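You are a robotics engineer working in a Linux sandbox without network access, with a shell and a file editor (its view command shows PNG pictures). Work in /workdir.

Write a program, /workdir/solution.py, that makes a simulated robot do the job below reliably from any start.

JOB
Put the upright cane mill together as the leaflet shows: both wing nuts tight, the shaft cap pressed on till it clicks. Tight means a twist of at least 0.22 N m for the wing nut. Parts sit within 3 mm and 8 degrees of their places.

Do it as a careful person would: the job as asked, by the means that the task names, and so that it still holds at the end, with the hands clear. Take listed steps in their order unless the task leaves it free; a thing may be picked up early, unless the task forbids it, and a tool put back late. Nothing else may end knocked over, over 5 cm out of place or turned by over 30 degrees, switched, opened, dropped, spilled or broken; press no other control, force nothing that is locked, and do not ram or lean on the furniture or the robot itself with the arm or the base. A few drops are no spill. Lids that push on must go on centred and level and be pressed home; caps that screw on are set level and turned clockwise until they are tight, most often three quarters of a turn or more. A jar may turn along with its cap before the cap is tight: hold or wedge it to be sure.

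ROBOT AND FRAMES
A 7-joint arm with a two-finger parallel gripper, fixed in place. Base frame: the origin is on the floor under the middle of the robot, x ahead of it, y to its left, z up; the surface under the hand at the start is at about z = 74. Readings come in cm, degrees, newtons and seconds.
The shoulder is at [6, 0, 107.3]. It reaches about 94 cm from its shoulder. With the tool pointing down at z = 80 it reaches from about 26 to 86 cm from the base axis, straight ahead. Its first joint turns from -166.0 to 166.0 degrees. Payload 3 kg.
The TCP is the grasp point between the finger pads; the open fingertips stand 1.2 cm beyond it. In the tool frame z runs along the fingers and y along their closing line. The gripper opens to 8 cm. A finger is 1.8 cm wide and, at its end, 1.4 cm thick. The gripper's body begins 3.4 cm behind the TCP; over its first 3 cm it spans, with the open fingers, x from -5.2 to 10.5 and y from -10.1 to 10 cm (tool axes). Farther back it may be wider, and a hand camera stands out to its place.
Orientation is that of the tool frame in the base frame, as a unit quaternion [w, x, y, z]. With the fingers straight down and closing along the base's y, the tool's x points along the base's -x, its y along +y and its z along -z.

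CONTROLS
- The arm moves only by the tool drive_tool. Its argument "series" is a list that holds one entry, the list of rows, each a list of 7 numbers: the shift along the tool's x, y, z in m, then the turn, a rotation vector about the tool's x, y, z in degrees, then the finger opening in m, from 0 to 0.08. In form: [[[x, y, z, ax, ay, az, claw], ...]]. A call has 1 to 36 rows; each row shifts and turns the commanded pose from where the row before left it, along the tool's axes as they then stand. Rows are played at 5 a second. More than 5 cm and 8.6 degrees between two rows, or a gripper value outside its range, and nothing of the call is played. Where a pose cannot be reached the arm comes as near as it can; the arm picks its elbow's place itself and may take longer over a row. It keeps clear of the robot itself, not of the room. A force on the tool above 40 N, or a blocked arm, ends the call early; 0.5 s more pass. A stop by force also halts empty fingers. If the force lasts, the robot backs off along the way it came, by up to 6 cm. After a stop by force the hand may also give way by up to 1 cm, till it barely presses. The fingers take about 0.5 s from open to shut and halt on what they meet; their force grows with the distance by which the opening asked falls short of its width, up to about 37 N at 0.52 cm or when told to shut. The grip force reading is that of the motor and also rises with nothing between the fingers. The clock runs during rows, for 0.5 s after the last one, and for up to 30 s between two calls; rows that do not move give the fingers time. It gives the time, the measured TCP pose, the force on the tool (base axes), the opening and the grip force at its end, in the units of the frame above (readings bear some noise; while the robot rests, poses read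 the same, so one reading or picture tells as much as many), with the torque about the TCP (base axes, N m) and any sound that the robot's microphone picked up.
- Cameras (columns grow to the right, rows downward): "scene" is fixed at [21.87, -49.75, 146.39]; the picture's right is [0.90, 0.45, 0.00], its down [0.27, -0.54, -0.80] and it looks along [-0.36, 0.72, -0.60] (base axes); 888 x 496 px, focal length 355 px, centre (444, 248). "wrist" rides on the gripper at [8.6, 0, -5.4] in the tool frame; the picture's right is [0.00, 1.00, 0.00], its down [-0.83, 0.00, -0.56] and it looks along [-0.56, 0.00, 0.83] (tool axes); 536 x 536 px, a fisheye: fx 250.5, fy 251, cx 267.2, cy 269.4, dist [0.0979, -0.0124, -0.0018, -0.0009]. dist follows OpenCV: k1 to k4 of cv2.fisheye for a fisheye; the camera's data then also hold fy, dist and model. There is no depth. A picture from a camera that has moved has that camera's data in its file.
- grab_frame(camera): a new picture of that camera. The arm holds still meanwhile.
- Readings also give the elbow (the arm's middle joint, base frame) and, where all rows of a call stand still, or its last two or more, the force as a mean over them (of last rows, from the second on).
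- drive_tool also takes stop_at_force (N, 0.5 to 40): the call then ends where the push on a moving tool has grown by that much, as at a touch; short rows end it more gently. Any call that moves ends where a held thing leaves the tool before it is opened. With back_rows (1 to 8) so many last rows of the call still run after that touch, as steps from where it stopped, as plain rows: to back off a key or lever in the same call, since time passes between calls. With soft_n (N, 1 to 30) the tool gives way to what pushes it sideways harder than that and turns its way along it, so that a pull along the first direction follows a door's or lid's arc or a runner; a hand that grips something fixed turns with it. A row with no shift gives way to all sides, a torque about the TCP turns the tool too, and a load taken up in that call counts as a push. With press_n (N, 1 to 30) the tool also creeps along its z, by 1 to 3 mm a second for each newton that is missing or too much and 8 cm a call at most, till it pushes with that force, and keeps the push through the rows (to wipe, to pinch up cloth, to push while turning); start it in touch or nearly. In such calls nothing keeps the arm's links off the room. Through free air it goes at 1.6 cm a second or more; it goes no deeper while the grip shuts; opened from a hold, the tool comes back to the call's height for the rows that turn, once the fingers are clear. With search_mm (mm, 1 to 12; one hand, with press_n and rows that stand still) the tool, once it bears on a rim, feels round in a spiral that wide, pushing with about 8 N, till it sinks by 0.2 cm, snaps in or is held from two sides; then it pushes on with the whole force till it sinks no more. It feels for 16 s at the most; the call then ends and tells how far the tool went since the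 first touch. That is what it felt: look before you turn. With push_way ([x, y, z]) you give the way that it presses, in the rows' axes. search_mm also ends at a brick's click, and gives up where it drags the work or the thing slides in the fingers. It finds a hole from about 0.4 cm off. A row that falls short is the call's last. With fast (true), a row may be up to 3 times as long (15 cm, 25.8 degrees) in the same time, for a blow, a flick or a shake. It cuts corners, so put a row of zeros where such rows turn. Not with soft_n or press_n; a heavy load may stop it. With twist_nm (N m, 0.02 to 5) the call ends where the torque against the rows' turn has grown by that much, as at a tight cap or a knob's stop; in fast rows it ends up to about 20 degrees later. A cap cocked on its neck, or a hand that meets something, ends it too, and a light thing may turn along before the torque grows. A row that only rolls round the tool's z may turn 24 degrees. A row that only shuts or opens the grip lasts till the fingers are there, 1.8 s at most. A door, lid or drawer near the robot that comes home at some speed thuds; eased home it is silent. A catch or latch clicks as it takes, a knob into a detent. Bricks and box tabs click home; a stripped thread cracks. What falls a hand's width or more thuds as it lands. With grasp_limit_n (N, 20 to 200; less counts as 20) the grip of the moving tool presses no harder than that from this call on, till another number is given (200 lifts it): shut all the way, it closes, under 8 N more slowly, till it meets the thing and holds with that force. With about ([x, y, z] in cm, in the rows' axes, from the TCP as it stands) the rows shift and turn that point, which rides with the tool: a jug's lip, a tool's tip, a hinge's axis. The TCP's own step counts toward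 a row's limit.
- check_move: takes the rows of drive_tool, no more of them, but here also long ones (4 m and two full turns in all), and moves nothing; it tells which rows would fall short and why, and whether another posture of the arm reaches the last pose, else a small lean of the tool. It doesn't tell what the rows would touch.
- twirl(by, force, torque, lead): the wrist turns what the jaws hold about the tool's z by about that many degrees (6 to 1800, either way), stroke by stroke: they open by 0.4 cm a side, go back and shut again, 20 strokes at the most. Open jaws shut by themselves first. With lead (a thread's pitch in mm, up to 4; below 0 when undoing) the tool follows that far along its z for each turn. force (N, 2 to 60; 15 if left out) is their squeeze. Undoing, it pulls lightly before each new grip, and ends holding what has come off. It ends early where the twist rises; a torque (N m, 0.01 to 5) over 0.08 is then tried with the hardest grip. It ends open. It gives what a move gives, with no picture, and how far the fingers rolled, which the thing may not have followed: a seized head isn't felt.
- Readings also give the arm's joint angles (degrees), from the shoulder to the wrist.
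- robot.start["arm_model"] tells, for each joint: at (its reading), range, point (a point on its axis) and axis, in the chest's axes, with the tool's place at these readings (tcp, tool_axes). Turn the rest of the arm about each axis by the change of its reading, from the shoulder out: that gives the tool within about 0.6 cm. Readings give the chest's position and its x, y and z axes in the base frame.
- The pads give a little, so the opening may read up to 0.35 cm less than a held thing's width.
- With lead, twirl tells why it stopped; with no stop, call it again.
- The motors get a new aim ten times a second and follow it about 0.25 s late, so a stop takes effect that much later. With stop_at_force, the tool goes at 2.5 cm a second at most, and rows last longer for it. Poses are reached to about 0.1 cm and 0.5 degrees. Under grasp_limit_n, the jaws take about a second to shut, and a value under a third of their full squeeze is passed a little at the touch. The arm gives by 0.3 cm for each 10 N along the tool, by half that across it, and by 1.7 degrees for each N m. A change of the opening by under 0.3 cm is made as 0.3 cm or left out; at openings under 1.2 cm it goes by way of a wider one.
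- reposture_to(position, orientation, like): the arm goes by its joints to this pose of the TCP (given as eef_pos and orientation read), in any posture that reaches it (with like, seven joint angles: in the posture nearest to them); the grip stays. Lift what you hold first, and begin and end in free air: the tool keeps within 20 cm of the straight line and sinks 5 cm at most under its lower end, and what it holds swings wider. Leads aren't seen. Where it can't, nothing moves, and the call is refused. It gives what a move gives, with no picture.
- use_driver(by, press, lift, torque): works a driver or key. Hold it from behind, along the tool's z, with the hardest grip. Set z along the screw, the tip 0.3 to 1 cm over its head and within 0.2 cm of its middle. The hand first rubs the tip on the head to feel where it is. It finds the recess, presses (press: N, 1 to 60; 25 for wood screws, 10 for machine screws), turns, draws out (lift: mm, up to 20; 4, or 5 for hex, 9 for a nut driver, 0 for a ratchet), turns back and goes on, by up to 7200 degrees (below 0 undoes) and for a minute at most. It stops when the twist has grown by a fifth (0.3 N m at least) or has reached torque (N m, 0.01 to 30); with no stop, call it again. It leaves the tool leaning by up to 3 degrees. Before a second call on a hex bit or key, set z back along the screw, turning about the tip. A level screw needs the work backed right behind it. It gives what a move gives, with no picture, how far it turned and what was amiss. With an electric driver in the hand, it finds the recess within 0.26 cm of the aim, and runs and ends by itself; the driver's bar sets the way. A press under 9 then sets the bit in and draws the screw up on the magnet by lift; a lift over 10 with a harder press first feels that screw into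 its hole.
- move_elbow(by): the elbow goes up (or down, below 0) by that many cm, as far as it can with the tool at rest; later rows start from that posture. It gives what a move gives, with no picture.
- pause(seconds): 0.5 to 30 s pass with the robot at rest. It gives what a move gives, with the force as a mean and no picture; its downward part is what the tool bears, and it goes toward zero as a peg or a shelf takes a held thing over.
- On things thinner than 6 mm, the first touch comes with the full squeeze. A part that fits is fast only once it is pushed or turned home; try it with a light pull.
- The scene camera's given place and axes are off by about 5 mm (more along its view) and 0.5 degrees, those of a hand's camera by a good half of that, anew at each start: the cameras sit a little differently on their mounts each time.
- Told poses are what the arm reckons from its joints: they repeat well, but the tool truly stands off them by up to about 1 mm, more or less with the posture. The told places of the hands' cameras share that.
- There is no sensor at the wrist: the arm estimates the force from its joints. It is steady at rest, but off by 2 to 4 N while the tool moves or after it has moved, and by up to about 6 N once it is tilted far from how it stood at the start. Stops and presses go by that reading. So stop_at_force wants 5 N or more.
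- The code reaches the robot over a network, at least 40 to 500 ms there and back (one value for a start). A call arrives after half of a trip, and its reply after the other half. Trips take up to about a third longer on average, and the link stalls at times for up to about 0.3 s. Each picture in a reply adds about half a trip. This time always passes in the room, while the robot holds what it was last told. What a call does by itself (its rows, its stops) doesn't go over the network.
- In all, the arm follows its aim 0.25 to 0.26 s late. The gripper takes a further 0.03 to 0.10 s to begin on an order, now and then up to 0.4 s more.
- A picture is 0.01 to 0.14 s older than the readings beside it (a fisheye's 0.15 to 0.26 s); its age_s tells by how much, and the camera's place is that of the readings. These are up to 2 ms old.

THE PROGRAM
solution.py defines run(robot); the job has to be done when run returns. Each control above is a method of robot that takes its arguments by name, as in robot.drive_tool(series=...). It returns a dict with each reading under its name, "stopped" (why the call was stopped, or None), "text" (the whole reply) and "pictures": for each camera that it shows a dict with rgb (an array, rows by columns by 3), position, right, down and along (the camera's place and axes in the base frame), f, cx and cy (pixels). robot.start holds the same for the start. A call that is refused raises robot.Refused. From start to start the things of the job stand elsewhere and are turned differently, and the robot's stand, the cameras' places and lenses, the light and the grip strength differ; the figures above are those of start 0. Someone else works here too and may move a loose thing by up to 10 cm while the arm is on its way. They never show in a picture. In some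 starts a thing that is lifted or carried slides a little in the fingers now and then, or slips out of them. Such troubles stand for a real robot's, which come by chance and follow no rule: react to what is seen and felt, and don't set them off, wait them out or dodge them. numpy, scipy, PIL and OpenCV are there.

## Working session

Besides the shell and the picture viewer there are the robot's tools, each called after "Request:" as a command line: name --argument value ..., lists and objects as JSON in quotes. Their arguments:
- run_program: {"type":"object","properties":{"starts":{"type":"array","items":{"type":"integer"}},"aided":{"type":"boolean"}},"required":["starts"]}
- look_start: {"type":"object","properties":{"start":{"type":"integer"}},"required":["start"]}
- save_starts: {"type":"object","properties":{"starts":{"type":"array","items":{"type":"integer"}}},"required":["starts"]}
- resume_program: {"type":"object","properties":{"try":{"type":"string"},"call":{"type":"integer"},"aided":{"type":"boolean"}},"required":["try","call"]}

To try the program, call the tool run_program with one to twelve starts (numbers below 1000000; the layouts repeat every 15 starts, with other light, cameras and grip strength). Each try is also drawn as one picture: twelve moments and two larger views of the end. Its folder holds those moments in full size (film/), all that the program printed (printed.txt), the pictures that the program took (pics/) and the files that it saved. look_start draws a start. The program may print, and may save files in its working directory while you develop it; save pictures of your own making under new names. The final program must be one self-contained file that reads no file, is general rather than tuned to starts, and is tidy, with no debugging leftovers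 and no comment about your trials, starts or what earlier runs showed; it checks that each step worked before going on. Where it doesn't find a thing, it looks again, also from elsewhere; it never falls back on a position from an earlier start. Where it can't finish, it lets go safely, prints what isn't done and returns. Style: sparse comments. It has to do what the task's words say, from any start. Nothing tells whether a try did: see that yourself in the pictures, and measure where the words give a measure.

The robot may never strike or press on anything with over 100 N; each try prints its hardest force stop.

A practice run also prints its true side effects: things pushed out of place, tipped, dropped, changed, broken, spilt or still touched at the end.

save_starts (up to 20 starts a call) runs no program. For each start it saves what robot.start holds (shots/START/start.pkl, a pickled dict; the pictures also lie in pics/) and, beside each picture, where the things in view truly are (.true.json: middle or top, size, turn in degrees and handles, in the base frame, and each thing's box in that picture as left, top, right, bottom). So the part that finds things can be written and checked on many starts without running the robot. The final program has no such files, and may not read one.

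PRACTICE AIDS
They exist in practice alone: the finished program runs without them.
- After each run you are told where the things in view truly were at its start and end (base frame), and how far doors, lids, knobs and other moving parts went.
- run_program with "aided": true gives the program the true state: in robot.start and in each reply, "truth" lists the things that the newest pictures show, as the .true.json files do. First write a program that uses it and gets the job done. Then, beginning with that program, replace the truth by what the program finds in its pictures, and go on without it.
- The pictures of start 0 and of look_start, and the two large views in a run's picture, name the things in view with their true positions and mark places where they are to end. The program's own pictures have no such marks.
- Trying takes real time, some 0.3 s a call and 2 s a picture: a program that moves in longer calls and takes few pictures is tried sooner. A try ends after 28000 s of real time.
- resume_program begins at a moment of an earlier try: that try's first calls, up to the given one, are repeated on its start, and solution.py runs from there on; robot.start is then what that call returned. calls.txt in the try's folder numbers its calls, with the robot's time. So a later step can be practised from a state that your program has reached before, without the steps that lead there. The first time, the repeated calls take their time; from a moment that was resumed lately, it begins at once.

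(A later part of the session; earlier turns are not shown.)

Request:
run_program --starts '[30,31,32,33,34,35,37,38,43,44]'

```text
start 30: the simulator could not run this start; take another

start 31: the program ran to its end; ended at 1132 s after 495 calls; force stops 0; side effects: none; picture: runs/029_start31/film.png
truly, at the start (base frame, cm): bronze bush middle [53.1, 11.3, 75.1], turned -94.0 degrees; bronze bush middle [65.9, 19.0, 75.1], turned -31.0 degrees; bronze bush middle [76.7, 27.5, 75.1], turned 42.0 degrees; bronze bush middle [65.6, 29.5, 75.1], turned 146.0 degrees; bronze bush middle [61.2, 1.8, 75.1], turned -109.0 degrees; bronze bush middle [47.4, 56.5, 75.1], turned -4.0 degrees; short roller middle [38.9, 62.0, 80.5], turned 64.0 degrees; black gear middle [56.6, 34.8, 75.1], turned 62.0 degrees; long drive roller middle [38.2, 77.7, 76.4], turned -39.0 degrees; black gear middle [72.5, 7.1, 75.1], turned 77.0 degrees; short roller middle [10.8, 48.8, 80.5], turned -90.0 degrees; black gear middle [64.1, 40.0, 75.1], turned -38.0 degrees; green bridge plate middle [33.3, 31.3, 74.7], turned 127.0 degrees; red crank middle [13.6, 62.1, 81.4], turned -39.0 degrees; wing nut middle [52.9, 25.7, 74.7], turned 69.0 degrees; wing nut middle [60.3, 25.0, 74.7], turned -62.0 degrees
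truly, at the end (base frame, cm): bronze bush middle [40.9, 46.6, 89.9], turned 88.0 degrees; bronze bush middle [44.6, 43.0, 89.9], turned -75.0 degrees; bronze bush middle [37.3, 50.2, 89.9], turned -121.0 degrees; bronze bush middle [44.6, 43.0, 79.3], turned -20.0 degrees; bronze bush middle [41.0, 46.6, 79.3], turned -43.0 degrees; short roller middle [44.6, 43.0, 84.9], turned -160.0 degrees; black gear middle [41.0, 46.6, 87.5], turned 135.0 degrees; long drive roller middle [41.0, 46.6, 87.0], turned -105.0 degrees; black gear middle [44.7, 43.0, 87.5], turned 20.0 degrees; short roller middle [37.3, 50.2, 84.9], turned -161.0 degrees; black gear middle [37.4, 50.2, 87.5], turned -160.0 degrees; green bridge plate middle [41.0, 46.6, 89.5], turned 135.0 degrees; red crank middle [13.6, 62.1, 81.4], turned -39.0 degrees; wing nut middle [49.1, 38.5, 91.4], turned 124.0 degrees; wing nut middle [55.9, 20.7, 75.2], turned 122.0 degrees; black shaft cap middle [55.7, 17.1, 75.0], turned 9.0 degrees
Trouble('a nut is nowhere in sight') | seated 14 troubles 2 pics 111 cpu 317

start 32: the program ran to its end; ended at 902 s after 302 calls; force stops 10, the hardest at 55 N; side effects: yd roller2 is still touched; picture: runs/029_start32/film.png
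truly, at the start (base frame, cm): bronze bush middle [52.2, -52.2, 75.1], turned -150.0 degrees; bronze bush middle [55.0, -24.3, 75.1], turned 143.0 degrees; bronze bush middle [38.9, -74.3, 75.1], turned 35.0 degrees; bronze bush middle [34.7, -49.0, 75.1], turned 22.0 degrees; bronze bush middle [15.1, -55.7, 75.1], turned -94.0 degrees; bronze bush middle [23.3, -52.4, 75.1], turned 0.0 degrees; short roller middle [86.2, -26.9, 80.5], turned 59.0 degrees; black gear middle [40.5, -42.3, 75.1], turned 115.0 degrees; long drive roller middle [80.0, -32.8, 76.4], turned 16.0 degrees; black gear middle [69.1, -40.6, 75.1], turned -59.0 degrees; short roller middle [63.8, -0.5, 80.5], turned -127.0 degrees; black gear middle [35.8, -61.9, 75.1], turned 144.0 degrees; green bridge plate middle [40.3, -27.2, 74.7], turned -130.0 degrees; red crank middle [74.7, -2.6, 81.4], turned -136.0 degrees; wing nut middle [53.6, -59.1, 74.7], turned -137.0 degrees; wing nut middle [50.5, -70.1, 74.7], turned -138.0 degrees
truly, at the end (base frame, cm): bronze bush middle [38.9, -74.3, 75.1], turned 35.0 degrees; bronze bush middle [34.7, -49.0, 75.1], turned 22.0 degrees; bronze bush middle [15.1, -55.7, 75.1], turned -94.0 degrees; short roller middle [57.2, -37.6, 84.9], turned -130.0 degrees; black gear middle [60.7, -34.0, 87.5], turned -133.0 degrees; long drive roller middle [60.7, -34.0, 87.0], turned -73.0 degrees; black gear middle [69.4, -41.1, 75.1], turned -64.0 degrees; short roller middle [68.6, -38.4, 87.5], turned 66.0 degrees; black gear middle [68.9, -39.9, 89.6], turned -169.0 degrees; green bridge plate middle [40.3, -27.2, 74.7], turned -130.0 degrees; red crank middle [74.7, -2.6, 81.4], turned -136.0 degrees; wing nut middle [47.5, -55.3, 74.8], turned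 -78.0 degrees; wing nut middle [50.5, -70.1, 74.7], turned -138.0 degrees; black shaft cap middle [28.4, -39.0, 75.0], turned -67.0 degrees; leaflet middle [77.1, -58.7, 87.3], turned -140.0 degrees; roller block middle [78.5, -7.3, 76.8], turned -136.0 degrees
Trouble('a gear could not be put in') | seated 8 troubles 14 pics 71 cpu 353

start 33: the program ran to its end; ended at 654 s after 275 calls; force stops 0; side effects: none; picture: runs/029_start33/film.png
truly, at the start (base frame, cm): bronze bush middle [43.8, 18.6, 75.1], turned 163.0 degrees; bronze bush middle [50.8, 9.7, 75.1], turned -57.0 degrees; bronze bush middle [50.0, 0.8, 75.1], turned 18.0 degrees; bronze bush middle [48.6, 44.2, 75.1], turned -47.0 degrees; bronze bush middle [67.1, 17.5, 75.1], turned 12.0 degrees; bronze bush middle [59.1, 12.1, 75.1], turned 156.0 degrees; short roller middle [47.9, 54.2, 80.5], turned 1.0 degrees; black gear middle [71.1, -1.3, 75.1], turned 125.0 degrees; long drive roller middle [27.5, 47.7, 82.7], turned -168.0 degrees; black gear middle [66.0, 33.1, 75.1], turned -2.0 degrees; short roller middle [33.3, 59.0, 80.5], turned 162.0 degrees; black gear middle [75.0, 12.2, 75.1], turned 133.0 degrees; green bridge plate middle [26.2, 27.4, 74.7], turned -48.0 degrees; red crank middle [10.2, 52.0, 81.4], turned -45.0 degrees; wing nut middle [76.6, 29.6, 74.7], turned 117.0 degrees; wing nut middle [62.0, 1.0, 74.7], turned 69.0 degrees
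truly, at the end (base frame, cm): bronze bush middle [50.8, 9.7, 75.1], turned -57.0 degrees; bronze bush middle [50.0, 0.8, 75.1], turned 18.0 degrees; bronze bush middle [59.1, 12.1, 75.1], turned 156.0 degrees; short roller middle [37.4, 43.3, 84.9], turned 79.0 degrees; black gear middle [41.1, 39.5, 87.5], turned -45.0 degrees; long drive roller middle [41.0, 39.5, 87.0], turned 75.0 degrees; black gear middle [37.4, 43.3, 87.5], turned 19.0 degrees; short roller middle [44.5, 36.0, 84.9], turned 20.0 degrees; black gear middle [74.3, 12.6, 75.1], turned 134.0 degrees; green bridge plate middle [26.2, 27.4, 74.7], turned -48.0 degrees; red crank middle [10.2, 52.0, 81.4], turned -45.0 degrees; wing nut middle [76.6, 29.6, 74.7], turned 117.0 degrees; wing nut middle [62.0, 1.0, 74.7], turned 69.0 degrees; black shaft cap middle [37.9, 15.1, 75.0], turned -79.0 degrees
Trouble('a gear could not be put in') | seated 8 troubles 9 pics 70 cpu 207

start 34: the simulator could not run this start; take another

start 35: the simulator could not run this start; take another

start 37: the simulator could not run this start; take another

start 38: the program ran to its end; ended at 2630 s after 933 calls; force stops 1, the hardest at 40 N; side effects: none; picture: runs/029_start38/film.png
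truly, at the start (base frame, cm): bronze bush middle [40.8, 0.5, 75.1], turned 173.0 degrees; bronze bush middle [41.1, -23.4, 75.1], turned -28.0 degrees; bronze bush middle [74.6, -26.3, 75.1], turned 12.0 degrees; bronze bush middle [48.1, -33.1, 75.1], turned 124.0 degrees; bronze bush middle [48.8, -19.1, 75.1], turned -122.0 degrees; bronze bush middle [58.1, -14.8, 75.1], turned 180.0 degrees; short roller middle [76.3, 34.1, 80.5], turned -68.0 degrees; black gear middle [49.0, -11.0, 75.1], turned -146.0 degrees; long drive roller middle [39.6, 19.0, 82.6], turned -111.0 degrees; black gear middle [68.3, -4.9, 75.1], turned -19.0 degrees; short roller middle [72.6, 19.9, 80.5], turned -12.0 degrees; black gear middle [59.1, -6.5, 75.1], turned -126.0 degrees; green bridge plate middle [48.6, 8.9, 74.7], turned 91.0 degrees; red crank middle [45.7, 46.2, 81.4], turned -93.0 degrees; wing nut middle [68.7, 10.0, 74.7], turned 7.0 degrees; wing nut middle [79.2, -11.4, 74.7], turned -87.0 degrees
truly, at the end (base frame, cm): bronze bush middle [62.1, 8.9, 89.9], turned 82.0 degrees; bronze bush middle [62.0, 14.0, 89.9], turned 150.0 degrees; bronze bush middle [62.0, 14.0, 79.3], turned -45.0 degrees; bronze bush middle [62.0, 8.9, 79.3], turned -159.0 degrees; bronze bush middle [62.0, 19.1, 89.9], turned 62.0 degrees; short roller middle [62.0, 19.1, 84.9], turned 95.0 degrees; black gear middle [62.0, 19.1, 87.5], turned -25.0 degrees; long drive roller middle [62.0, 14.1, 87.0], turned -150.0 degrees; black gear middle [84.7, -2.7, 76.8], turned 9.0 degrees; short roller middle [84.1, 2.8, 76.5], turned 6.0 degrees; black gear middle [62.0, 14.1, 87.5], turned -89.0 degrees; green bridge plate middle [62.1, 14.0, 89.5], turned -90.0 degrees; wing nut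 middle [70.5, 10.6, 74.8], turned 4.0 degrees; wing nut middle [62.0, 2.5, 91.4], turned 44.0 degrees; black shaft cap middle [59.8, -28.3, 75.0], turned -85.0 degrees; leaflet middle [98.1, 21.3, 87.3], turned -87.0 degrees
Trouble('a nut could not be put in') | seated 14 troubles 18 pics 297 cpu 694

start 43: the program ran to its end; ended at 1201 s after 614 calls; force stops 17, the hardest at 40 N; side effects: none; picture: runs/029_start43/film.png
truly, at the start (base frame, cm): bronze bush middle [52.1, -16.2, 75.1], turned -73.0 degrees; bronze bush middle [51.2, -23.6, 75.1], turned -102.0 degrees; bronze bush middle [45.9, -14.5, 75.1], turned 96.0 degrees; bronze bush middle [40.7, -11.4, 75.1], turned 24.0 degrees; bronze bush middle [67.9, -18.8, 75.1], turned -134.0 degrees; bronze bush middle [60.0, -19.1, 75.1], turned 136.0 degrees; short roller middle [69.2, 60.3, 80.5], turned -112.0 degrees; black gear middle [80.2, -19.2, 75.1], turned 131.0 degrees; long drive roller middle [78.1, 15.2, 79.5], turned -112.0 degrees; black gear middle [69.6, -11.9, 75.1], turned -178.0 degrees; short roller middle [69.8, 51.2, 80.5], turned 69.0 degrees; black gear middle [52.0, -1.5, 75.1], turned 47.0 degrees; green bridge plate middle [44.3, 19.3, 74.7], turned -115.0 degrees; red crank middle [47.2, 47.2, 81.4], turned -86.0 degrees; wing nut middle [62.0, -3.5, 74.7], turned -88.0 degrees; wing nut middle [40.8, -24.5, 74.7], turned 82.0 degrees
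truly, at the end (base frame, cm): bronze bush middle [62.0, 18.9, 89.9], turned 165.0 degrees; bronze bush middle [62.0, 24.0, 89.9], turned -69.0 degrees; bronze bush middle [61.9, 13.8, 89.9], turned -69.0 degrees; short roller middle [61.9, 13.8, 84.9], turned -86.0 degrees; black gear middle [62.0, 24.0, 87.5], turned 154.0 degrees; long drive roller middle [62.0, 19.0, 87.0], turned -150.0 degrees; black gear middle [61.9, 13.8, 87.5], turned 154.0 degrees; short roller middle [62.0, 24.0, 84.9], turned -25.0 degrees; black gear middle [61.9, 19.0, 87.5], turned -90.0 degrees; green bridge plate middle [62.0, 18.9, 89.5], turned -90.0 degrees; red crank middle [47.2, 47.2, 81.4], turned -86.0 degrees; wing nut middle [41.4, 34.5, 74.8], turned -27.0 degrees; wing nut middle [62.0, 7.5, 91.4], turned 133.0 degrees; black shaft cap middle [71.2, -1.5, 75.0], turned -127.0 degrees; roller block middle [53.2, 47.1, 76.8], turned -86.0 degrees; leaflet middle [91.3, 22.2, 87.3], turned -100.0 degrees
Trouble('a wing nut does not get tight') | seated 15 troubles 0 pics 95 cpu 238

start 44: the simulator could not run this start; take another
```

```bash
cd /workdir; ls runs | tail -12; for s in 31; do echo "=== $s"; grep -v "travel \[" runs/029_start$s/log.txt | cut -c1-190 | tail -n +21 | head -150; done
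```

```text
027_start26
028_start24
029_start30
029_start31
029_start32
029_start33
029_start34
029_start35
029_start37
029_start38
029_start43
029_start44
=== 31
  96 mount bush from [47.3 56.5 75.3]
 130   seen bush moved [0.07 0.03 0.  ] turn [0. 0. 0.] share 0.55 colour 0.97
 130   plan cost 0.9 tilt 10>10 [52. 55.  1. 78.  5. 56. 27.]
 135   close [-0.04  0.01  0.  ] [0. 0. 0.] 0.49 view 16
 140   grip 2.9 for 2.96 off [ 0.02 -0.   -0.02]
 145   in hand [ 0.03 -0.01  0.01] [ 0.02 -2.24 -0.  ] 0.43/0.40 w 2.9 view 17
 145   aim frame [-0.01 -0.02] dz -0.01 share 0.47
 153   lowered [ 0.08  0.06 -0.01] F [0.4 0.2 2.1] 
 156   confirm [0.03 0.02 0.  ] 0.0 0.40 dz 0.11 0.44 view 18
 156 mount bush from [65.8 19.  75.3]
 180   seen bush moved [-0.09 -0.01  0.  ] turn [0. 0. 0.] share 0.64 colour 0.93
 180   plan cost 1.1 tilt 10>10 [  18.   44.   -0.   99.   -0.   47. -180.]
 184   close [-0.02  0.    0.  ] [0. 0. 0.] 0.56 view 20
 191   grip 2.86 for 2.96 off [ 0.01  0.08 -0.02]
 200   in hand [ 0.08  0.01 -0.  ] [-0.03 -0.16  0.  ] 0.47/0.43 w 2.84 view 21
 200   aim frame [-0.01 -0.01] dz -0.02 share 0.46
 210   lowered [ 0.02  0.12 -0.04] F [0.1 1.1 1.2] 
 213   confirm [ 0.02 -0.09 -0.  ] 0.0 0.37 dz -0.09 0.33 view 22
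 213 mount bush from [61.1  1.8 75.3]
 225   seen bush moved [0.04 0.03 0.  ] turn [0. 0. 0.] share 0.57 colour 1.00
 225   plan cost 1.0 tilt 10>10 [  2.  35.   0. 117.   0.  38.   0.]
 229   close [0.01 0.01 0.  ] [0. 0. 0.] 0.56 view 24
 236   grip 2.86 for 2.96 off [ 0.03 -0.01 -0.04]
 244   in hand [0.04 0.   0.01] [-0.03 -1.58 -0.  ] 0.45/0.43 w 2.86 view 25
 244   aim frame [-0.01  0.01] dz 0.00 share 0.40
 249   lowered [ 0.02  0.02 -0.05] F [0.  0.9 0.8] 
 252   confirm [ 0.05 -0.05  0.  ] 0.0 0.43 dz 0.05 0.41 view 26
 252 fetch long from [35.9 75.  76.4]
 288   seen long moved [0.01 0.03 0.32] turn [ 0.37  3.89 -0.06] share 0.33 colour 0.89
 288   plan cost 4.4 tilt 10>12 [  69.   72.   -1.   51.   -3.   48. -160.]
 292   close [ 0.03  0.03 -0.03] [ 0.44 -0.09  0.  ] 0.32 view 28
 297   grip 4.82 for 4.86 off [ 0.02  0.01 -0.03]
 305   in hand [-0.05  0.01  0.01] [-0.05  1.27 -0.14] 0.45/0.45 w 4.82 view 29
 307   lowered [-0.    0.14  0.09] F [ 1.2 -0.9 -1. ] 
 311 mount long from [-9.9 71.4 76.4]
 318   seen long moved [ 0.02 -0.06 -0.02] turn [-0.39 -0.49 -0.32] share 0.47 colour 0.87
 318   plan cost 2.1 tilt 1>90 [103.  55.  -0.  80.  -0.  46.  -8.]
 324   close [ 0.01 -0.01  0.  ] [-0.23  0.52 -0.  ] 0.45 view 31
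 327   grip 4.82 for 4.86 off [-0.   -0.02 -0.  ]
 331    ! stopped in row 5: the held thing left the tool; the commanded pose is now the measured one [] [-9.64 70.48 92.86] [0.7 0.5 0.9] 0.0
 331 TROUBLE stopped on the way: stopped in row 5: the held thing left the tool; the commanded pose is now the measured one | stopped in row 5: the held thing left the tool; the commanded po
 331   lost view 32
 331 looking for the long near [-9.6 70.5 92.9]
 344   16.0 (array([-10.2,  71.7,  76.4]), 90, np.float64(1.33))
 359   16.0 (array([-10.2,  71.7,  76.4]), 90, np.float64(1.33))
 359 mount long from [-10.2  71.7  76.4]
 378   seen long moved [0.02 0.1  0.11] turn [-3.93 10.57 -0.29] share 0.36 colour 0.89
 378   plan cost 3.1 tilt 0>90 [102.  54.   0.  82.   0.  44. -10.]
 384   close [ 0.01  0.   -0.01] [-0.09  0.3  -0.  ] 0.38 view 39
 388   grip 4.84 for 4.86 off [-0.04  0.02 -0.06]
 399   in hand [ 0.18 -0.   -0.03] [-0.26  0.3   0.39] 0.40/0.48 w 4.84 view 40
 399   aim frame [ 0.03 -0.05] dz -0.01 share 0.45
 408   lowered [0.03 0.04 0.16] F [-0.3 -1.4 -3. ] stopped in row 1: the force on the tool changed by as much a
 412   confirm [ 0.1  -0.03  0.  ] -0.6 0.51 dz 0.04 0.43 view 41
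 412 mount long from [41.  46.5 83.4]
 425   seen long moved [0.01 0.11 0.  ] turn [ 0.    0.   -9.24] share 0.39 colour 0.86
 428   seen long moved [-0.    0.02  0.  ] turn [0.   0.   6.35] share 0.42 colour 0.83
 428   plan cost 0.2 tilt 0>0 [ 53.  17.  -0. 120.   0.  44.  87.]
 434   close [ 0. -0.  0.] [0. 0. 0.] 0.42 view 44
 437   grip 1.09 for 1.10 off [0.03 0.03 0.06]
 449   in hand [-0.09 -0.   -0.03] [ 0.07  0.27 -0.34] 0.47/0.47 w 1.09 view 45
 449   aim bush [-0.06 -0.07] dz 0.00 share 0.40
 454   lowered [-0.02  0.09  0.03] F [ 0.1 -1.1  1.9] 
 458   confirm [-0.01  0.02 -0.  ] -0.1 0.53 dz -0.05 0.53 view 46
 458 mount short from [10.7 48.7 78.9]
 463   seen short moved [-0.08 -0.07  0.  ] turn [ 0.    0.   -3.66] share 0.52 colour 0.60
 463   plan cost 0.2 tilt 0>0 [  85.   15.   -0.  140.    0.   25. -155.]
 468   close [0.03 0.03 0.  ] [0. 0. 0.] 0.47 view 48
 473   grip 1.58 for 1.55 off [0.03 0.08 0.07]
 481   in hand [ 0.11 -0.   -0.1 ] [ 0.02  0.8  -0.4 ] 0.56/0.59 w 1.58 view 49
 481   aim bush [ 0.04 -0.02] dz -0.00 share 0.64
 487   lowered [-0.01  0.05  0.01] F [0.6 0.5 1. ] 
 491   confirm [-0.07  0.01  0.  ] -0.2 0.56 dz 0.12 0.60 view 50
 491 mount short from [38.8 61.9 79.1]
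 496   seen short moved [-0.05 -0.03  0.  ] turn [ 0.    0.   -1.35] share 0.53 colour 0.73
 496   plan cost 0.2 tilt 0>0 [  62.   43.    0.   90.    0.   47. -152.]
 501   close [0.05 0.04 0.  ] [0. 0. 0.] 0.48 view 52
 504   grip 1.58 for 1.55 off [-0.01  0.03  0.03]
 518   in hand [ 0.09 -0.01  0.01] [0.23 0.49 1.34] 0.55/0.54 w 1.58 view 53
 518   aim bush [-0.04 -0.04] dz -0.00 share 0.60
 527   lowered [0.   0.05 0.07] F [ 0.6 -0.6  1.6] 
 531   confirm [0.04 0.   0.  ] -0.9 0.44 dz 0.14 0.50 view 54
 531 mount gear from [56.5 34.8 75.1]
 542   seen gear moved [0.06 0.02 0.  ] turn [0.   0.   0.03] share 0.42 colour 0.98
 542   plan cost 2.6 tilt 40>40 [24. 51.  3. 88. 31. 70. 35.]
 545   close [-0. -0.  0.] [ 0.    0.   -0.02] 0.42 view 56
 548   grip 2.58 for 2.60 off [-0.07  0.    0.07]
 555   in hand [ 0.03 -0.    0.05] [-0.01 -0.45  0.14] 0.52/0.52 w 2.58 view 57
 555   aim long [-0.11 -0.07] dz 0.00 share 0.73
 566   lowered [ 0.12  0.03 -0.03] F [1.2 1.9 1.1] 
 569   confirm [0.07 0.03 0.  ] 0.0 0.39 dz 0.26 0.35 view 58
 569 mount gear from [64.  39.9 75.1]
 576   seen gear moved [0.03 0.05 0.  ] turn [  0.     0.   128.32] share 0.48 colour 0.97
 582   seen gear moved [-0.01 -0.01  0.  ] turn [ 0.    0.   -0.01] share 0.50 colour 0.76
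 582   plan cost 0.5 tilt 10>10 [31. 51.  2. 88. 13. 40. 90.]
 585   close [ 0.01 -0.    0.  ] [0.   0.   0.01] 0.49 view 61
 588   grip 2.58 for 2.60 off [-0.   -0.02 -0.02]
 601   in hand [-0.02 -0.01  0.06] [0.03 0.27 0.13] 0.40/0.40 w 2.58 view 62
 601   aim short [-0.04  0.01] dz 0.01 share 0.61
 606   lowered [ 0.01  0.01 -0.04] F [-0.2 -0.3 -0.4] 
 610   confirm [0. 0. 0.] 0.2 0.44 dz 0.02 0.45 view 63
 610 mount gear from [72.4  7.1 75.1]
 619   seen gear moved [0.02 0.03 0.  ] turn [ 0.    0.   -0.22] share 0.50 colour 0.98
 619   plan cost 0.1 tilt 0>0 [  6.  46.   0.  97.   0.  37. -40.]
 623   close [0.03 0.02 0.  ] [0.   0.   0.05] 0.44 view 65
 630   grip 2.58 for 2.60 off [0.04 0.   0.  ]
 638   in hand [-0.09 -0.01  0.03] [0.   1.37 0.22] 0.33/0.33 w 2.58 view 66
 638   aim short [ 0.02 -0.07] dz 0.01 share 0.47
 645   lowered [0.05 0.04 0.01] F [-0.2  0.5  2.3] 
 648   confirm [0.06 0.04 0.  ] 0.6 0.37 dz 0.06 0.34 view 67
 648 mount plate from [33.2 31.3 74.7]
 656   seen plate moved [-0.01  0.02  0.  ] turn [0.   0.   0.08] share 0.51 colour 0.83
 656   plan cost 2.2 tilt 30>30 [ 34.  24.   9. 144.  70.  28.  27.]
 660   close [-0.  0.  0.] [ 0.    0.   -0.05] 0.53 view 69
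 667   grip 4.6 for 4.64 off [-0.03  0.01  0.01]
 673   in hand [-0.06 -0.    0.11] [ 0.02  0.61 -0.03] 0.60/0.61 w 4.58 view 70
 679   lowered [ 0.1   0.01 -0.05] F [-0.7  3.3 -2. ] 
 682   confirm [ 0.01  0.04 -0.  ] -0.0 0.53 dz -0.03 0.52 view 71
 682 mount bush from [53.  11.3 75.3]
 695   seen bush moved [-0.02  0.05  0.  ] turn [0. 0. 0.] share 0.48 colour 0.82
 695   plan cost 2.7 tilt 40>40 [ 11.  26.   0. 137. 122.  28.  23.]
 700   close [ 0.05 -0.02  0.  ] [0. 0. 0.] 0.51 view 73
 703   grip 2.88 for 2.96 off [-0.05 -0.02  0.05]
 713   in hand [-0.08  0.02  0.03] [-0.02  2.44 -0.  ] 0.59/0.64 w 2.84 view 74
 713   aim plate [0.03 0.01] dz -0.00 share 0.61
 723   lowered [ 0.    0.01 -0.09] F [1.7 0.  0.6] 
 726   confirm [-0.03 -0.02  0.  ] 0.0 0.46 dz 0.07 0.42 view 75
 726 mount bush from [65.5 29.5 75.3]
 737   seen bush moved [0.04 0.07 0.  ] turn [0. 0. 0.] share 0.57 colour 0.90
 737   plan cost 0.9 tilt 0>0 [ 26.  46.   0.  98.   0.  36. -47.]
 741   close [0.   0.02 0.  ] [0. 0. 0.] 0.54 view 77
 748   grip 2.86 for 2.96 off [ 0.01  0.02 -0.01]
 756   in hand [ 0.14 -0.    0.13] [ 0.04  0.77 -0.  ] 0.67/0.69 w 2.83 view 78
 756   aim plate [-0.02  0.07] dz -0.02 share 0.54
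 762   lowered [ 0.06 -0.07  0.11] F [ 1.2 -2.1  5.8] 
 765   confirm [-0.05 -0.04  0.  ] 0.0 0.67 dz 0.06 0.64 view 79
 765 mount bush from [76.6 27.5 75.3]
 774   seen bush moved [0.08 0.09 0.  ] turn [0. 0. 0.] share 0.57 colour 0.91
 774   plan cost 0.9 tilt 0>0 [ 21.  62.   0.  66.   0.  52. -51.]
 778   close [-0.    0.02  0.  ] [0. 0. 0.] 0.54 view 81
 785   grip 2.93 for 2.96 off [ 0.02 -0.02  0.  ]
 793   in hand [-0.02 -0.   -0.  ] [-0.   -0.28 -0.  ] 0.49/0.46 w 2.93 view 82
 793   aim plate [-0.04 -0.01] dz 0.00 share 0.46
 797   lowered [ 0.07  0.02 -0.06] F [ 1.  -1.4  0.9] 
 800   confirm [0.06 0.01 0.  ] 0.0 0.56 dz 0.07 0.51 view 83
 800 mount nut from [52.9 25.6 74.7]
 811   seen nut moved [-0.1  0.1  0. ] turn [ 0.    0.   -0.35] share 0.45 colour 0.86
 811   plan cost 0.9 tilt 30>87 [  21.   40.    2.  110.   23.   55. -153.]
 814   close [-0.02 -0.01  0.  ] [ 0.   -0.   -0.15] 0.44 view 85
 822   grip 4.3 for 4.30 off [ 0.05  0.03 -0.1 ]
```

```bash
cd /workdir && grep -v "travel \[" runs/029_start31/log.txt | cut -c1-210 | tail -n +171 | head -60; ls -la --time-style=full-iso runs/029_start3[0145] | cut -c30-100 | head -40
```

```text
 834   in hand [-0.05  0.   -0.07] [-0.04  0.22  0.32] 0.41/0.43 w 4.3 view 86
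 834   aim frame [ 0.11 -0.05] dz -0.00 share 0.40
 839   lowered [-0.01  0.12 -0.08] F [-1.   2.9  1. ] 
 843   confirm [-0.04  0.02  0.  ] -2.4 0.44 dz 0.02 0.40 view 87
 854   nut [-0.05  0.07  0.02] -0.3 0.32 j7 -120.8 view 88
 862   stroke 166 sum 166 w 1.63 M [ 0.03 -0.2   0.08] was 0.15 F [-0.3 -0.6  0.8] 
 874   stroke 180 sum 345 w 1.64 M [ 0.03 -0.2  -0.17] was -0.19 F [3.  1.8 0.2] 
 882   stroke 179 sum 525 w 1.64 M [-0.06 -0.13  0.02] was -0.14 F [4.  4.9 0.2] 
 892   stroke 180 sum 705 w 1.66 M [-0.1  -0.27 -0.12] was 0.03 F [2.4 0.8 0.9] 
 900   stroke 180 sum 885 w 1.64 M [-0.07 -0.09 -0.12] was -0.12 F [2.4 1.1 0.1] 
 911   stroke 181 sum 1065 w 1.64 M [ 0.08 -0.11  0.01] was -0.08 F [ 0.3  3.8 -0.3] 
 924   stroke 180 sum 1246 w 1.62 M [ 0.05 -0.05 -0.25] was -0.03 F [-0.7 -0.8  1. ] 
 936   stroke 181 sum 1426 w 1.61 M [ 0.01 -0.12 -0.05] was -0.13 F [-1.2  0.2  0.4] 
 949   stroke 181 sum 1607 w 1.64 M [-0.12 -0.09 -0.11] was -0.13 F [4.4 3.3 0.8] 
 962   stroke 180 sum 1787 w 1.63 M [ 0.02 -0.02 -0.12] was -0.2 F [3.1 0.6 0.1] 
 971   stroke 180 sum 1968 w 1.63 M [ 0.   -0.07 -0.15] was -0.01 F [ 0.2 -0.4  0.1] 
 981   stroke 180 sum 2147 w 1.64 M [-0.03 -0.01 -0.15] was -0.03 F [ 0.2  0.3 -1.8] 
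 989   stroke 79 sum 2226 w 1.52 M [-0.06  0.16  0.1 ] was -0.24 F [1.  0.4 0.2] stopped in row 5: the torque grew by the amount asked; the commanded p
 990   tight M [0.08 0.01 0.74] w 1.62
 993   confirm [0.01 0.   0.  ] 0.5 0.20 dz 0.04 0.20 view 89
 993 mount nut from [60.2 25.  74.7]
 999   seen nut moved [-0.04 -0.    0.  ] turn [-0.    0.    0.74] share 0.45 colour 0.76
1007   seen nut moved [0.01 0.01 0.  ] turn [ 0.   -0.   -0.47] share 0.46 colour 0.91
1007   plan cost 3.5 tilt 38>79 [ 45.  41. -16. 112. 151.  12.  38.]
1011   close [0.02 0.01 0.  ] [-0.  -0.  -0.3] 0.46 view 92
1015   grip 4.26 for 4.30 off [ 0.03  0.09 -0.02]
1026    ! stopped in row 36: the held thing left the tool; the commanded pose is now the measured one ['heard: thud'] [ 62.73  41.16 114.43] [-0.5 -1.3  0.2] 0.0
1026 TROUBLE stopped on the way: stopped in row 36: the held thing left the tool; the commanded pose is now the measured one | stopped in row 36: the held thing left the tool; the commanded pose is now the meas
1026   lost view 93
1026 looking for the nut near [ 62.7  41.2 114.4]
1040   16.0 None
1040   32.0 (array([37.2, 59.3, 74.7]), 117, np.float32(0.9))
1058   32.0 (array([55.3, 17.3, 74.7]), 117, np.float32(0.8))
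1098   200.0 (array([55.6, 21.3, 75.2]), 0, np.float32(0.82))
1117   200.0 (array([55.8, 20.7, 75.2]), 0, np.float32(0.95))
1132 "solution.py", line 2221, in run
    body(job)
    ~~~~^^^^^
  File "solution.py", line 2214, in body
    job.assemble()
    ~~~~~~~~~~~~^^
  File "solution.py", line 2158, in assemble
    self.fill(seat)
    ~~~~~~~~~^^^^^^
  File "solution.py", line 2082, in fill
    self.attempt(*option[1:])
    ~~~~~~~~~~~~^^^^^^^^^^^^^
  File "solution.py", line 2070, in attempt
    self.recover(thing)
    ~~~~~~~~~~~~^^^^^^^
  File "solution.py", line 2102, in recover
    self.find_again(thing, arm.tool[:3, 3])
    ~~~~~~~~~~~~~~~^^^^^^^^^^^^^^^^^^^^^^^^
  File "solution.py", line 1756, in find_again
    raise Trouble(f'a {thing.kind} is nowhere in sight')
<run_path>.Trouble: a nut is nowhere in sight



096 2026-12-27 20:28:17.912176116 +0000 .
096 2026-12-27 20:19:04.360155884 +0000 ..
096 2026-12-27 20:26:32.872172277 +0000 .link
829 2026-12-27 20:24:23.800167560 +0000 log.txt
096 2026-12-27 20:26:32.848172276 +0000 pics
  0 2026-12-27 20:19:04.692155896 +0000 printed.txt
259 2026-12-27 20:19:04.369532010 +0000 solution.py
831 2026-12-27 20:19:09.295589326 +0000 v001.pkl
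831 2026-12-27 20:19:12.149359856 +0000 v002.pkl
831 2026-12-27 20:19:14.972156272 +0000 v003.pkl
831 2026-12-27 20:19:18.000156383 +0000 v004.pkl
831 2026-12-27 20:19:20.867406567 +0000 v005.pkl
831 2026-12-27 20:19:23.960156601 +0000 v006.pkl
831 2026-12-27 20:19:26.483517802 +0000 v007.pkl
547 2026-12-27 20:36:17.468193644 +0000 v008.pkl



4096 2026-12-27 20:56:44.236238481 +0000 .
4096 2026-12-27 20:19:04.360155884 +0000 ..
1291 1970-01-01 00:00:00.000000000 +0000 calls.txt
4096 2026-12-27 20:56:44.128238477 +0000 film
0763 1970-01-01 00:00:00.000000000 +0000 film.png
1855 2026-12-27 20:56:06.740237110 +0000 log.txt
2288 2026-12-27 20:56:06.720237110 +0000 pics
  77 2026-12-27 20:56:06.740237110 +0000 printed.txt
8259 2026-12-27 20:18:18.057763140 +0000 solution.py
2831 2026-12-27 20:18:23.147546007 +0000 v001.pkl
2831 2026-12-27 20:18:26.638304549 +0000 v002.pkl
2831 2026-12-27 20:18:29.283163761 +0000 v003.pkl
2831 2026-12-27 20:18:32.253891434 +0000 v004.pkl
2831 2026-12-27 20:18:34.875567848 +0000 v005.pkl
2831 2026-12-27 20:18:37.825461742 +0000 v006.pkl
2831 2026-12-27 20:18:40.514536182 +0000 v007.pkl
6731 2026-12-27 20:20:37.124159275 +0000 v008.pkl
6731 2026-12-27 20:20:40.588159401 +0000 v009.pkl
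6731 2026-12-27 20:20:45.874422680 +0000 v010.pkl
6731 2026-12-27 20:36:34.230023703 +0000 v011.pkl
```

```bash
cd /workdir && grep -v "travel \[" runs/029_start43/log.txt | cut -c1-200 | sed -n '/fetch nut/,/mount bush/p;/mount nut/,$p' | head -90
```

```text
 221 fetch nut from [62.  -3.5 74.7]
 244   seen nut moved [0.06 0.1  0.  ] turn [ 0. -0.  2.] share 0.48 colour 0.95
 244   plan cost 2.8 tilt 0>0 [ -3.  36.   0. 121.   0.  23. -93.]
 251   close [-0.    0.01  0.  ] [-0.   -0.    0.31] 0.50 view 26
 260   grip 1.55 for 1.92 off [ 0.02 -0.01  0.02]
 274   lowered [0.04 0.03 0.04] F [-1.  -0.8  1.7] 
 277 looking for the nut near [ 65.1 -28.8  74.7]
 293   16.0 (array([ 65.1, -28.6,  74.7]), 117, np.float32(1.12))
 304   16.0 (array([ 65.2, -28.8,  74.7]), 117, np.float32(1.15))
 304 mount long from [75.2 16.2 77.7]
 314   seen long moved [-0.04  0.02  0.02] turn [-0.03 -0.05 -0.19] share 0.51 colour 0.98
 314   plan cost 0.9 tilt 13>72 [  16.   48.   -3.   94.  -11.   27. -138.]
 318   close [ 0.03 -0.01  0.01] [-0.1  -0.19 -0.  ] 0.50 view 33
 326   grip 4.85 for 4.86 off [-0.02 -0.04 -0.03]
 333   in hand [ 0.06  0.   -0.04] [-0.13 -0.39  0.07] 0.57/0.57 w 4.85 view 34
 333   aim frame [ 0.03 -0.06] dz 0.03 share 0.54
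 340   lowered [-0.01  0.03  0.19] F [-0.9 -0.3 -6. ] stopped in row 1: the force on the tool changed by as much a
 344   confirm [ 0.02 -0.02  0.  ] 0.0 0.48 dz 0.58 0.66 view 35
 344 mount long from [62.  19.  83.4]
 353   seen long moved [0.07 0.03 0.  ] turn [ 0.   0.  -2.1] share 0.55 colour 0.88
 353   plan cost 0.2 tilt 0>0 [ 19.  18.   0. 118.   0.  44.  36.]
 358   close [-0.01 -0.    0.  ] [0. 0. 0.] 0.54 view 37
 362   grip 1.07 for 1.10 off [-0.02 -0.01  0.09]
 367   in hand [ 0.01 -0.01 -0.06] [-0.03  0.31  0.25] 0.56/0.60 w 1.07 view 38
 367   aim bush [0.01 0.  ] dz 0.00 share 0.55
 375   lowered [-0.01  0.01  0.07] F [ 0.8  1.7 -1.7] 
 379   confirm [ 0.01 -0.03  0.  ] -0.2 0.53 dz 0.11 0.58 view 39
 379 mount short from [69.8 51.2 78.9]
 393   seen short moved [-0.17 -0.05  0.  ] turn [ 0.    0.   -7.28] share 0.52 colour 0.85
 393   plan cost 0.5 tilt 10>10 [  39.   63.   -0.   57.   -0.   51. -178.]
 398   close [0.05 0.   0.  ] [0. 0. 0.] 0.45 view 41
 402   grip 1.59 for 1.55 off [0.01 0.02 0.  ]
 410   in hand [ 0.08 -0.01 -0.09] [0.18 0.26 0.36] 0.56/0.60 w 1.59 view 42
 410   aim bush [ 0.02 -0.02] dz 0.00 share 0.75
 417   lowered [ 0.06  0.01 -0.01] F [-0.5  2.4 -3.4] 
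 420   confirm [ 0.05 -0.    0.  ] -0.6 0.68 dz 0.01 0.65 view 43
 420 mount short from [69.1 60.4 78.9]
 427   seen short moved [0.17 0.1  0.  ] turn [ 0.    0.   -3.35] share 0.31 colour 0.74
 427   plan cost 1.8 tilt 30>30 [44. 69. -1. 53. -4. 28.  9.]
 432   close [-0.08 -0.05  0.  ] [0. 0. 0.] 0.35 view 45
 437   grip 1.59 for 1.55 off [0.06 0.02 0.03]
 446   in hand [ 0.04 -0.01 -0.04] [ 0.02 -0.64  0.32] 0.37/0.38 w 1.59 view 46
 446   aim bush [ 0.   -0.05] dz 0.00 share 0.57
 456   lowered [-0.05 -0.01 -0.06] F [ 1.3  0.8 -4. ] 
 460   confirm [-0.01 -0.01  0.  ] 0.2 0.56 dz 0.04 0.58 view 47
 460 mount gear from [51.9 -1.5 75.1]
 473   seen gear moved [-0.01  0.12  0.  ] turn [  0.     0.   155.33] share 0.01 colour 0.00
 473 looking for the gear near [51.9 -1.4 75.1]
 489   16.0 (array([46.2, -5.3, 75.1]), 0, np.float32(1.54))
 498   seen gear moved [-0.06 -0.04  0.  ] turn [ 0.    0.   -0.11] share 0.47 colour 0.96
 498   plan cost 2.7 tilt 40>40 [  -3.   20.   -0.  149. -127.   32.  -14.]
 502   close [ 0.01 -0.01  0.  ] [0.   0.   0.03] 0.43 view 53
 505   grip 2.59 for 2.60 off [ 0.   -0.02 -0.03]
 514   in hand [-0.   -0.01 -0.02] [ 0.   -0.35 -0.08] 0.58/0.58 w 2.59 view 54
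 514   aim long [-0.02 -0.01] dz -0.00 share 0.78
 525   lowered [-0.06 -0.02  0.07] F [0.4 1.1 3.5] 
 530   confirm [ 0.01 -0.02  0.  ] -0.2 0.45 dz 0.13 0.47 view 55
 530 mount gear from [ 80.3 -19.1  75.1]
 538   seen gear moved [-0.  -0.1  0. ] turn [  0.     0.   128.17] share 0.51 colour 0.99
 545   seen gear moved [0.01 0.03 0.  ] turn [0.   0.   0.12] share 0.37 colour 0.95
 545   plan cost 0.1 tilt 0>0 [-14.  65.   0.  62.   0.  54. -56.]
 548   close [0.05 0.12 0.  ] [ 0.    0.   -0.28] 0.37 view 58
 553   grip 2.59 for 2.60 off [ 0.07 -0.03  0.08]
 561   in hand [-0.    0.   -0.02] [-0.01  1.01 -0.32] 0.38/0.38 w 2.59 view 59
 561   aim short [ 0.07 -0.09] dz 0.01 share 0.49
 569   lowered [-0.03 -0.01  0.  ] F [0.5 0.2 0.8] 
 572   confirm [-0.02 -0.01 -0.  ] -0.3 0.40 dz -0.02 0.40 view 60
 572 mount gear from [ 69.6 -11.8  75.1]
 579   seen gear moved [ 0.07 -0.    0.  ] turn [  0.    0.  128.8] share 0.54 colour 0.93
 584   seen gear moved [ 0.01 -0.03  0.  ] turn [ 0.    0.   -0.06] share 0.51 colour 0.96
 584   plan cost 0.1 tilt 0>0 [-10.  44.   0. 103.   0.  34.  18.]
 587   close [ 0.01 -0.01  0.  ] [ 0.    0.   -0.01] 0.50 view 63
 591   grip 2.59 for 2.60 off [ 0.04 -0.   -0.02]
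 598   in hand [ 0.01 -0.01 -0.  ] [ 0.02  0.85 -0.01] 0.39/0.39 w 2.59 view 64
 598   aim short [-0.05 -0.08] dz 0.01 share 0.53
 604   lowered [ 0.01 -0.02  0.05] F [0.5 1.6 0.5] 
 607   confirm [ 0.01 -0.02  0.  ] 0.1 0.39 dz 0.03 0.39 view 65
 607 mount plate from [44.3 19.3 74.7]
 620   seen plate moved [-0.02 -0.13  0.  ] turn [ 0.    0.   -0.04] share 0.60 colour 1.00
 620   plan cost 3.2 tilt 10>10 [ 32.  26.  -2. 138. -12.  24. -24.]
 624   close [ 0.01 -0.01  0.  ] [0.   0.   0.02] 0.58 view 67
 627   grip 4.59 for 4.64 off [-0.02 -0.07 -0.02]
 633   in hand [-0.07  0.    0.05] [ 0.   -0.12 -0.01] 0.72/0.73 w 4.59 view 68
 642   lowered [-0.03 -0.06 -0.07] F [ 1.   0.9 -3.4] 
 645   confirm [-0.01 -0.02 -0.  ] -0.0 0.61 dz -0.04 0.62 view 69
 645 mount bush from [ 52.1 -16.1  75.3]
 762 mount nut from [ 40.8 -24.3  74.7]
 770   seen nut moved [ 0.03 -0.13  0.  ] turn [0.   0.   0.61] share 0.36 colour 0.91
 770   plan cost 0.5 tilt 38>79 [-29.  34.  -1. 122. -15.  61. -11.]
 773   close [-0.02  0.02  0.  ] [0.   0.   0.52] 0.37 view 84
```

```bash
cd /workdir && free -m; nproc; cat /sys/fs/cgroup/memory.max /sys/fs/cgroup/cpu.max /sys/fs/cgroup/memory.peak 2>/dev/null; cat /sys/fs/cgroup/memory.events 2>/dev/null; df -h /workdir | tail -1; du -sh runs; for s in 30 34 35 37 44; do ls --time-style=+%T -l runs/029_start$s/*.pkl | tail -2 | awk '{print $6,$7}'; tail -2 runs/029_start$s/log.txt | cut -c1-150; done; grep -v "travel \[" runs/029_start43/log.txt | cut -c1-200 | sed -n '/ 762 mount nut/,$p' | head -60
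```

```text
               total        used        free      shared  buff/cache   available
Mem:            3984         285        3780          13          85        3698
Swap:              0           0           0
2
/dev/vda        252G  3.7G   78G   5% /
2.3G	runs
20:19:26 runs/029_start30/v007.pkl
20:36:17 runs/029_start30/v008.pkl
  23     travel [ 69. -10.  32. 127.   6.  62.  -5.] for [102.  -8.  -0. 127.  -0.  62.  -0.] off 0.06 0.1 
  53     travel [ 67.  19.  21. 124. -11.  39.  35.] for [ 88.  18.  -0. 124.  -0.  38.  28.] off 0.17 0.3 
20:20:42 runs/029_start34/v008.pkl
20:20:46 runs/029_start34/v009.pkl
  44     travel [ 38.  20.  16. 120.  -9.  41. -31.] for [ 53.  20.  -0. 120.  -0.  40. -37.] off 0.23 0.5 
  48     travel [ 48.  20.   6. 120.  -2.  40.  55.] for [ 53.  20.  -0. 120.  -0.  40.  53.] off 0.06 0.4 
20:27:23 runs/029_start35/v010.pkl
20:20:45 runs/029_start35/world.pkl
  53 mount bush from [49.2 44.4 75.3]
  78     travel [  44.   36.    2.  111.   -2.   33. -117.] for [  46.   36.   -0.  111.   -0.   33. -118.] off 0.14 0.1 
20:20:43 runs/029_start37/v012.pkl
20:20:47 runs/029_start37/v013.pkl
  77     travel [-70. -33.  97. 143.  50.  44. -41.] for [ 24.   3.  -0. 146.  -0.  31.  -6.] off 0.04 0.4 
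  82     travel [-58. -52.  93. 141.  66.  60.  48.] for [ 33.   3.  -0. 147.  -0.  31.  93.] off 0.07 0.2 
20:19:22 runs/029_start44/v007.pkl
20:27:23 runs/029_start44/v008.pkl
  21     travel [ 40. -10. -26. 127.  -4.  62.   4.] for [ 13.  -8.  -0. 127.  -0.  62.  -0.] off 0.12 0.6 
  52     travel [ 70.  17.   4. 126.  -2.  37.  45.] for [ 73.  17.  -0. 125.  -0.  38.  43.] off 0.30 0.3 
 762 mount nut from [ 40.8 -24.3  74.7]
 770   seen nut moved [ 0.03 -0.13  0.  ] turn [0.   0.   0.61] share 0.36 colour 0.91
 770   plan cost 0.5 tilt 38>79 [-29.  34.  -1. 122. -15.  61. -11.]
 773   close [-0.02  0.02  0.  ] [0.   0.   0.52] 0.37 view 84
 776   grip 4.25 for 4.30 off [ 0.01  0.03 -0.04]
 786   in hand [ 0.12  0.03 -0.03] [-0.06 -1.45  0.09] 0.53/0.55 w 4.25 view 85
 786   aim frame [0.09 0.06] dz 0.01 share 0.48
 790   lowered [-0.06  0.    0.11] F [-0.4  0.4  5.3] 
 793   confirm [ 0.01 -0.02  0.  ] 0.4 0.51 dz 0.01 0.51 view 86
 800   nut [-0.03 -0.02 -0.  ] -1.8 0.41 j7 -33.5 view 87
 807   stroke 75 sum 75 w 1.66 M [-0.13  0.   -0.07] was -0.04 F [ 0.7  3.3 -0.5] 
 819   stroke 174 sum 250 w 1.66 M [ 0.2  -0.04 -0.07] was -0.07 F [-2.8 -0.1 -0.6] 
 827   stroke 180 sum 430 w 1.63 M [ 0.02 -0.15  0.15] was -0.03 F [-1.9  0.3 -0.4] 
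 836   stroke 180 sum 609 w 1.63 M [-0.08 -0.03  0.03] was -0.1 F [-3.2  1.3 -0.9] 
 849   stroke 180 sum 789 w 1.63 M [ 0.25 -0.06  0.13] was -0.21 F [ 1.   1.8 -0.7] 
 861   stroke 181 sum 970 w 1.63 M [ 0.23  0.03 -0.13] was -0.17 F [ 0.5  1.  -1.4] 
 874   stroke 181 sum 1151 w 1.63 M [ 0.18 -0.03  0.05] was -0.21 F [ 0.5  0.8 -0.6] 
 884   stroke 179 sum 1331 w 1.66 M [ 0.29 -0.03 -0.03] was -0.14 F [-2.2  1.3  0.4] 
 897   stroke 180 sum 1511 w 1.66 M [ 0.22  0.07 -0.04] was -0.27 F [-1.8  0.3 -1.6] 
 908   stroke 180 sum 1691 w 1.63 M [-0.17  0.04 -0.1 ] was -0.21 F [-0.7  0.5  0.6] 
 920   stroke 180 sum 1871 w 1.66 M [0.27 0.06 0.12] was -0.11 F [-1.7  0.6 -1. ] 
 929   stroke 180 sum 2052 w 1.63 M [ 0.26 -0.02 -0.16] was -0.17 F [-4.4  2.1  1.1] 
 939   stroke 180 sum 2231 w 1.63 M [ 0.23 -0.22  0.22] was -0.04 F [ 2.4  1.8 -1.5] stopped in row 10: the torque grew by the amount asked; the commanded 
 951   stroke 9 sum 2240 w 1.55 M [ 0.33 -0.11  0.17] was 0.34 F [ 1.2 -0.4  0.5] stopped in row 2: the torque grew by the amount asked; the commanded p
 956   stroke 11 sum 2251 w 1.55 M [-0.03 -0.09  0.08] was -0.01 F [0.  0.  0.3] stopped in row 2: the torque grew by the amount asked; the commanded p
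 961   stroke 10 sum 2261 w 1.55 M [ 0.19 -0.16  0.22] was -0.08 F [-1.3  1.9  0.5] stopped in row 2: the torque grew by the amount asked; the commanded p
 969   stroke 8 sum 2269 w 1.59 M [ 0.01 -0.23  0.15] was 0.12 F [ 0.7 -0.4  0.3] stopped in row 2: the torque grew by the amount asked; the commanded p
 977   stroke 9 sum 2277 w 1.63 M [ 0.18 -0.36  0.19] was 0.13 F [-0.3 -0.2 -0.6] stopped in row 2: the torque grew by the amount asked; the commanded p
 983   stroke 2 sum 2279 w 1.63 M [ 0.13 -0.03 -0.01] was -0.08 F [-1.6  1.6  0.2] stopped in row 2: the torque grew by the amount asked; the commanded p
 988   stroke 3 sum 2282 w 1.7 M [-0.07  0.05  0.42] was -0.32 F [0.7 1.  0.1] stopped in row 2: the torque grew by the amount asked; the commanded p
 990   tight M [0.11 0.07 1.7 ] w 2.18
 992   confirm [-0.01  0.01  0.  ] 0.4 0.22 dz 0.02 0.22 view 88
 992 mount nut from [ 65.2 -28.8  74.7]
 999   seen nut moved [0.29 0.41 0.  ] turn [ -0.     0.   -21.05] share 0.27 colour 0.55
1002   seen nut moved [-0.09  0.22  0.  ] turn [-0.   -0.   -4.84] share 0.24 colour 0.68
1002   plan cost 0.9 tilt 30>87 [ -29.   64.    1.   62.    9.   83. -165.]
1006   close [-0.01 -0.02  0.  ] [ 0.   -0.    0.24] 0.21 view 91
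1010   grip 4.14 for 4.30 off [0.01 0.03 0.08]
1023   in hand [-0.95  0.04  0.63] [-0.77 21.97  2.66] 0.22/0.37 w 4.14 view 92
1026   in hand [-0.06  0.01  0.01] [-0.05  1.    0.21] 0.31/0.35 w 4.14 view 93
1026   aim frame [-0.02  0.07] dz 0.00 share 0.60
1034   lowered [0.01 0.02 0.07] F [1.2 1.8 0.7] 
1035    !  ['heard: thud'] [60.66 30.71 93.12] [ 0.   2.  -2.1] 4.96
1037   confirm [ 0.01 -0.    0.  ] 0.1 0.07 dz -0.01 0.07 view 94
1043   nut [0.04 0.02 0.  ] -5.4 0.23 j7 -54.2 view 95
1058   stroke 93 sum 93 w 0.74 M [-0.1  -0.28  0.12] was -0.17 F [ 2.9 -2.3 -1.1] 
1069    ! stopped in row 4: the force on the tool passed its limit at 40 N (the readings are from after the stop); the commanded pose is now the measured one [] [61.95 30.49 92.48] [ 0.5 -0.3 -1.8] 0.
1069   stroke 34 sum 127 w 0.7 M [ 0.12 -0.25 -0.11] was -0.11 F [ 0.5 -0.3 -1.8] stopped in row 4: the force on the tool passed its limit at 40 N (the 
1074    ! stopped in row 2: the force on the tool passed its limit at 40 N (the readings are from after the stop); the commanded pose is now the measured one [] [61.93 30.53 92.6 ] [ 1.1  0.8 -1. ] 0.
1074   stroke 6 sum 133 w 0.7 M [ 0.09 -0.16  0.04] was -0.2 F [ 1.1  0.8 -1. ] stopped in row 2: the force on the tool passed its limit at 40 N (the 
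1080    ! stopped in row 2: the force on the tool passed its limit at 40 N (the readings are from after the stop); the commanded pose is now the measured one [] [61.91 30.57 92.51] [ 0.7  1.4 -1.7] 0.
1080   stroke 8 sum 141 w 0.74 M [ 0.06 -0.13  0.05] was -0.03 F [ 0.7  1.4 -1.7] stopped in row 2: the force on the tool passed its limit at 40 N (the 
1085    ! stopped in row 2: the force on the tool passed its limit at 40 N (the readings are from after the stop); the commanded pose is now the measured one [] [61.94 30.55 92.53] [ 1.2  0.  -0.7] 0.
1085   stroke 6 sum 147 w 0.74 M [ 0.12 -0.3  -0.17] was -0.1 F [ 1.2  0.  -0.7] stopped in row 2: the force on the tool passed its limit at 40 N (the 
1093    ! stopped in row 2: the force on the tool passed its limit at 40 N (the readings are from after the stop); the commanded pose is now the measured one [] [61.89 30.59 92.56] [ 0.7  2.1 -1. ] 0.
1093   stroke 6 sum 153 w 0.74 M [-0.08  0.05 -0.01] was -0.1 F [ 0.7  2.1 -1. ] stopped in row 2: the force on the tool passed its limit at 40 N (the 
1102    ! stopped in row 2: the force on the tool passed its limit at 40 N (the readings are from after the stop); the commanded pose is now the measured one [] [61.92 30.53 92.48] [ 1.1  1.4 -0.7] 0.
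1102   stroke 5 sum 158 w 0.7 M [-0.04  0.06  0.03] was -0.11 F [ 1.1  1.4 -0.7] stopped in row 2: the force on the tool passed its limit at 40 N (the 
1109    ! stopped in row 2: the force on the tool passed its limit at 40 N (the readings are from after the stop); the commanded pose is now the measured one [] [61.9  30.59 92.57] [-0.1  2.  -0.5] 0.
1109   stroke 3 sum 161 w 0.7 M [ 0.08 -0.19 -0.08] was -0.1 F [-0.1  2.  -0.5] stopped in row 2: the force on the tool passed its limit at 40 N (the 
```

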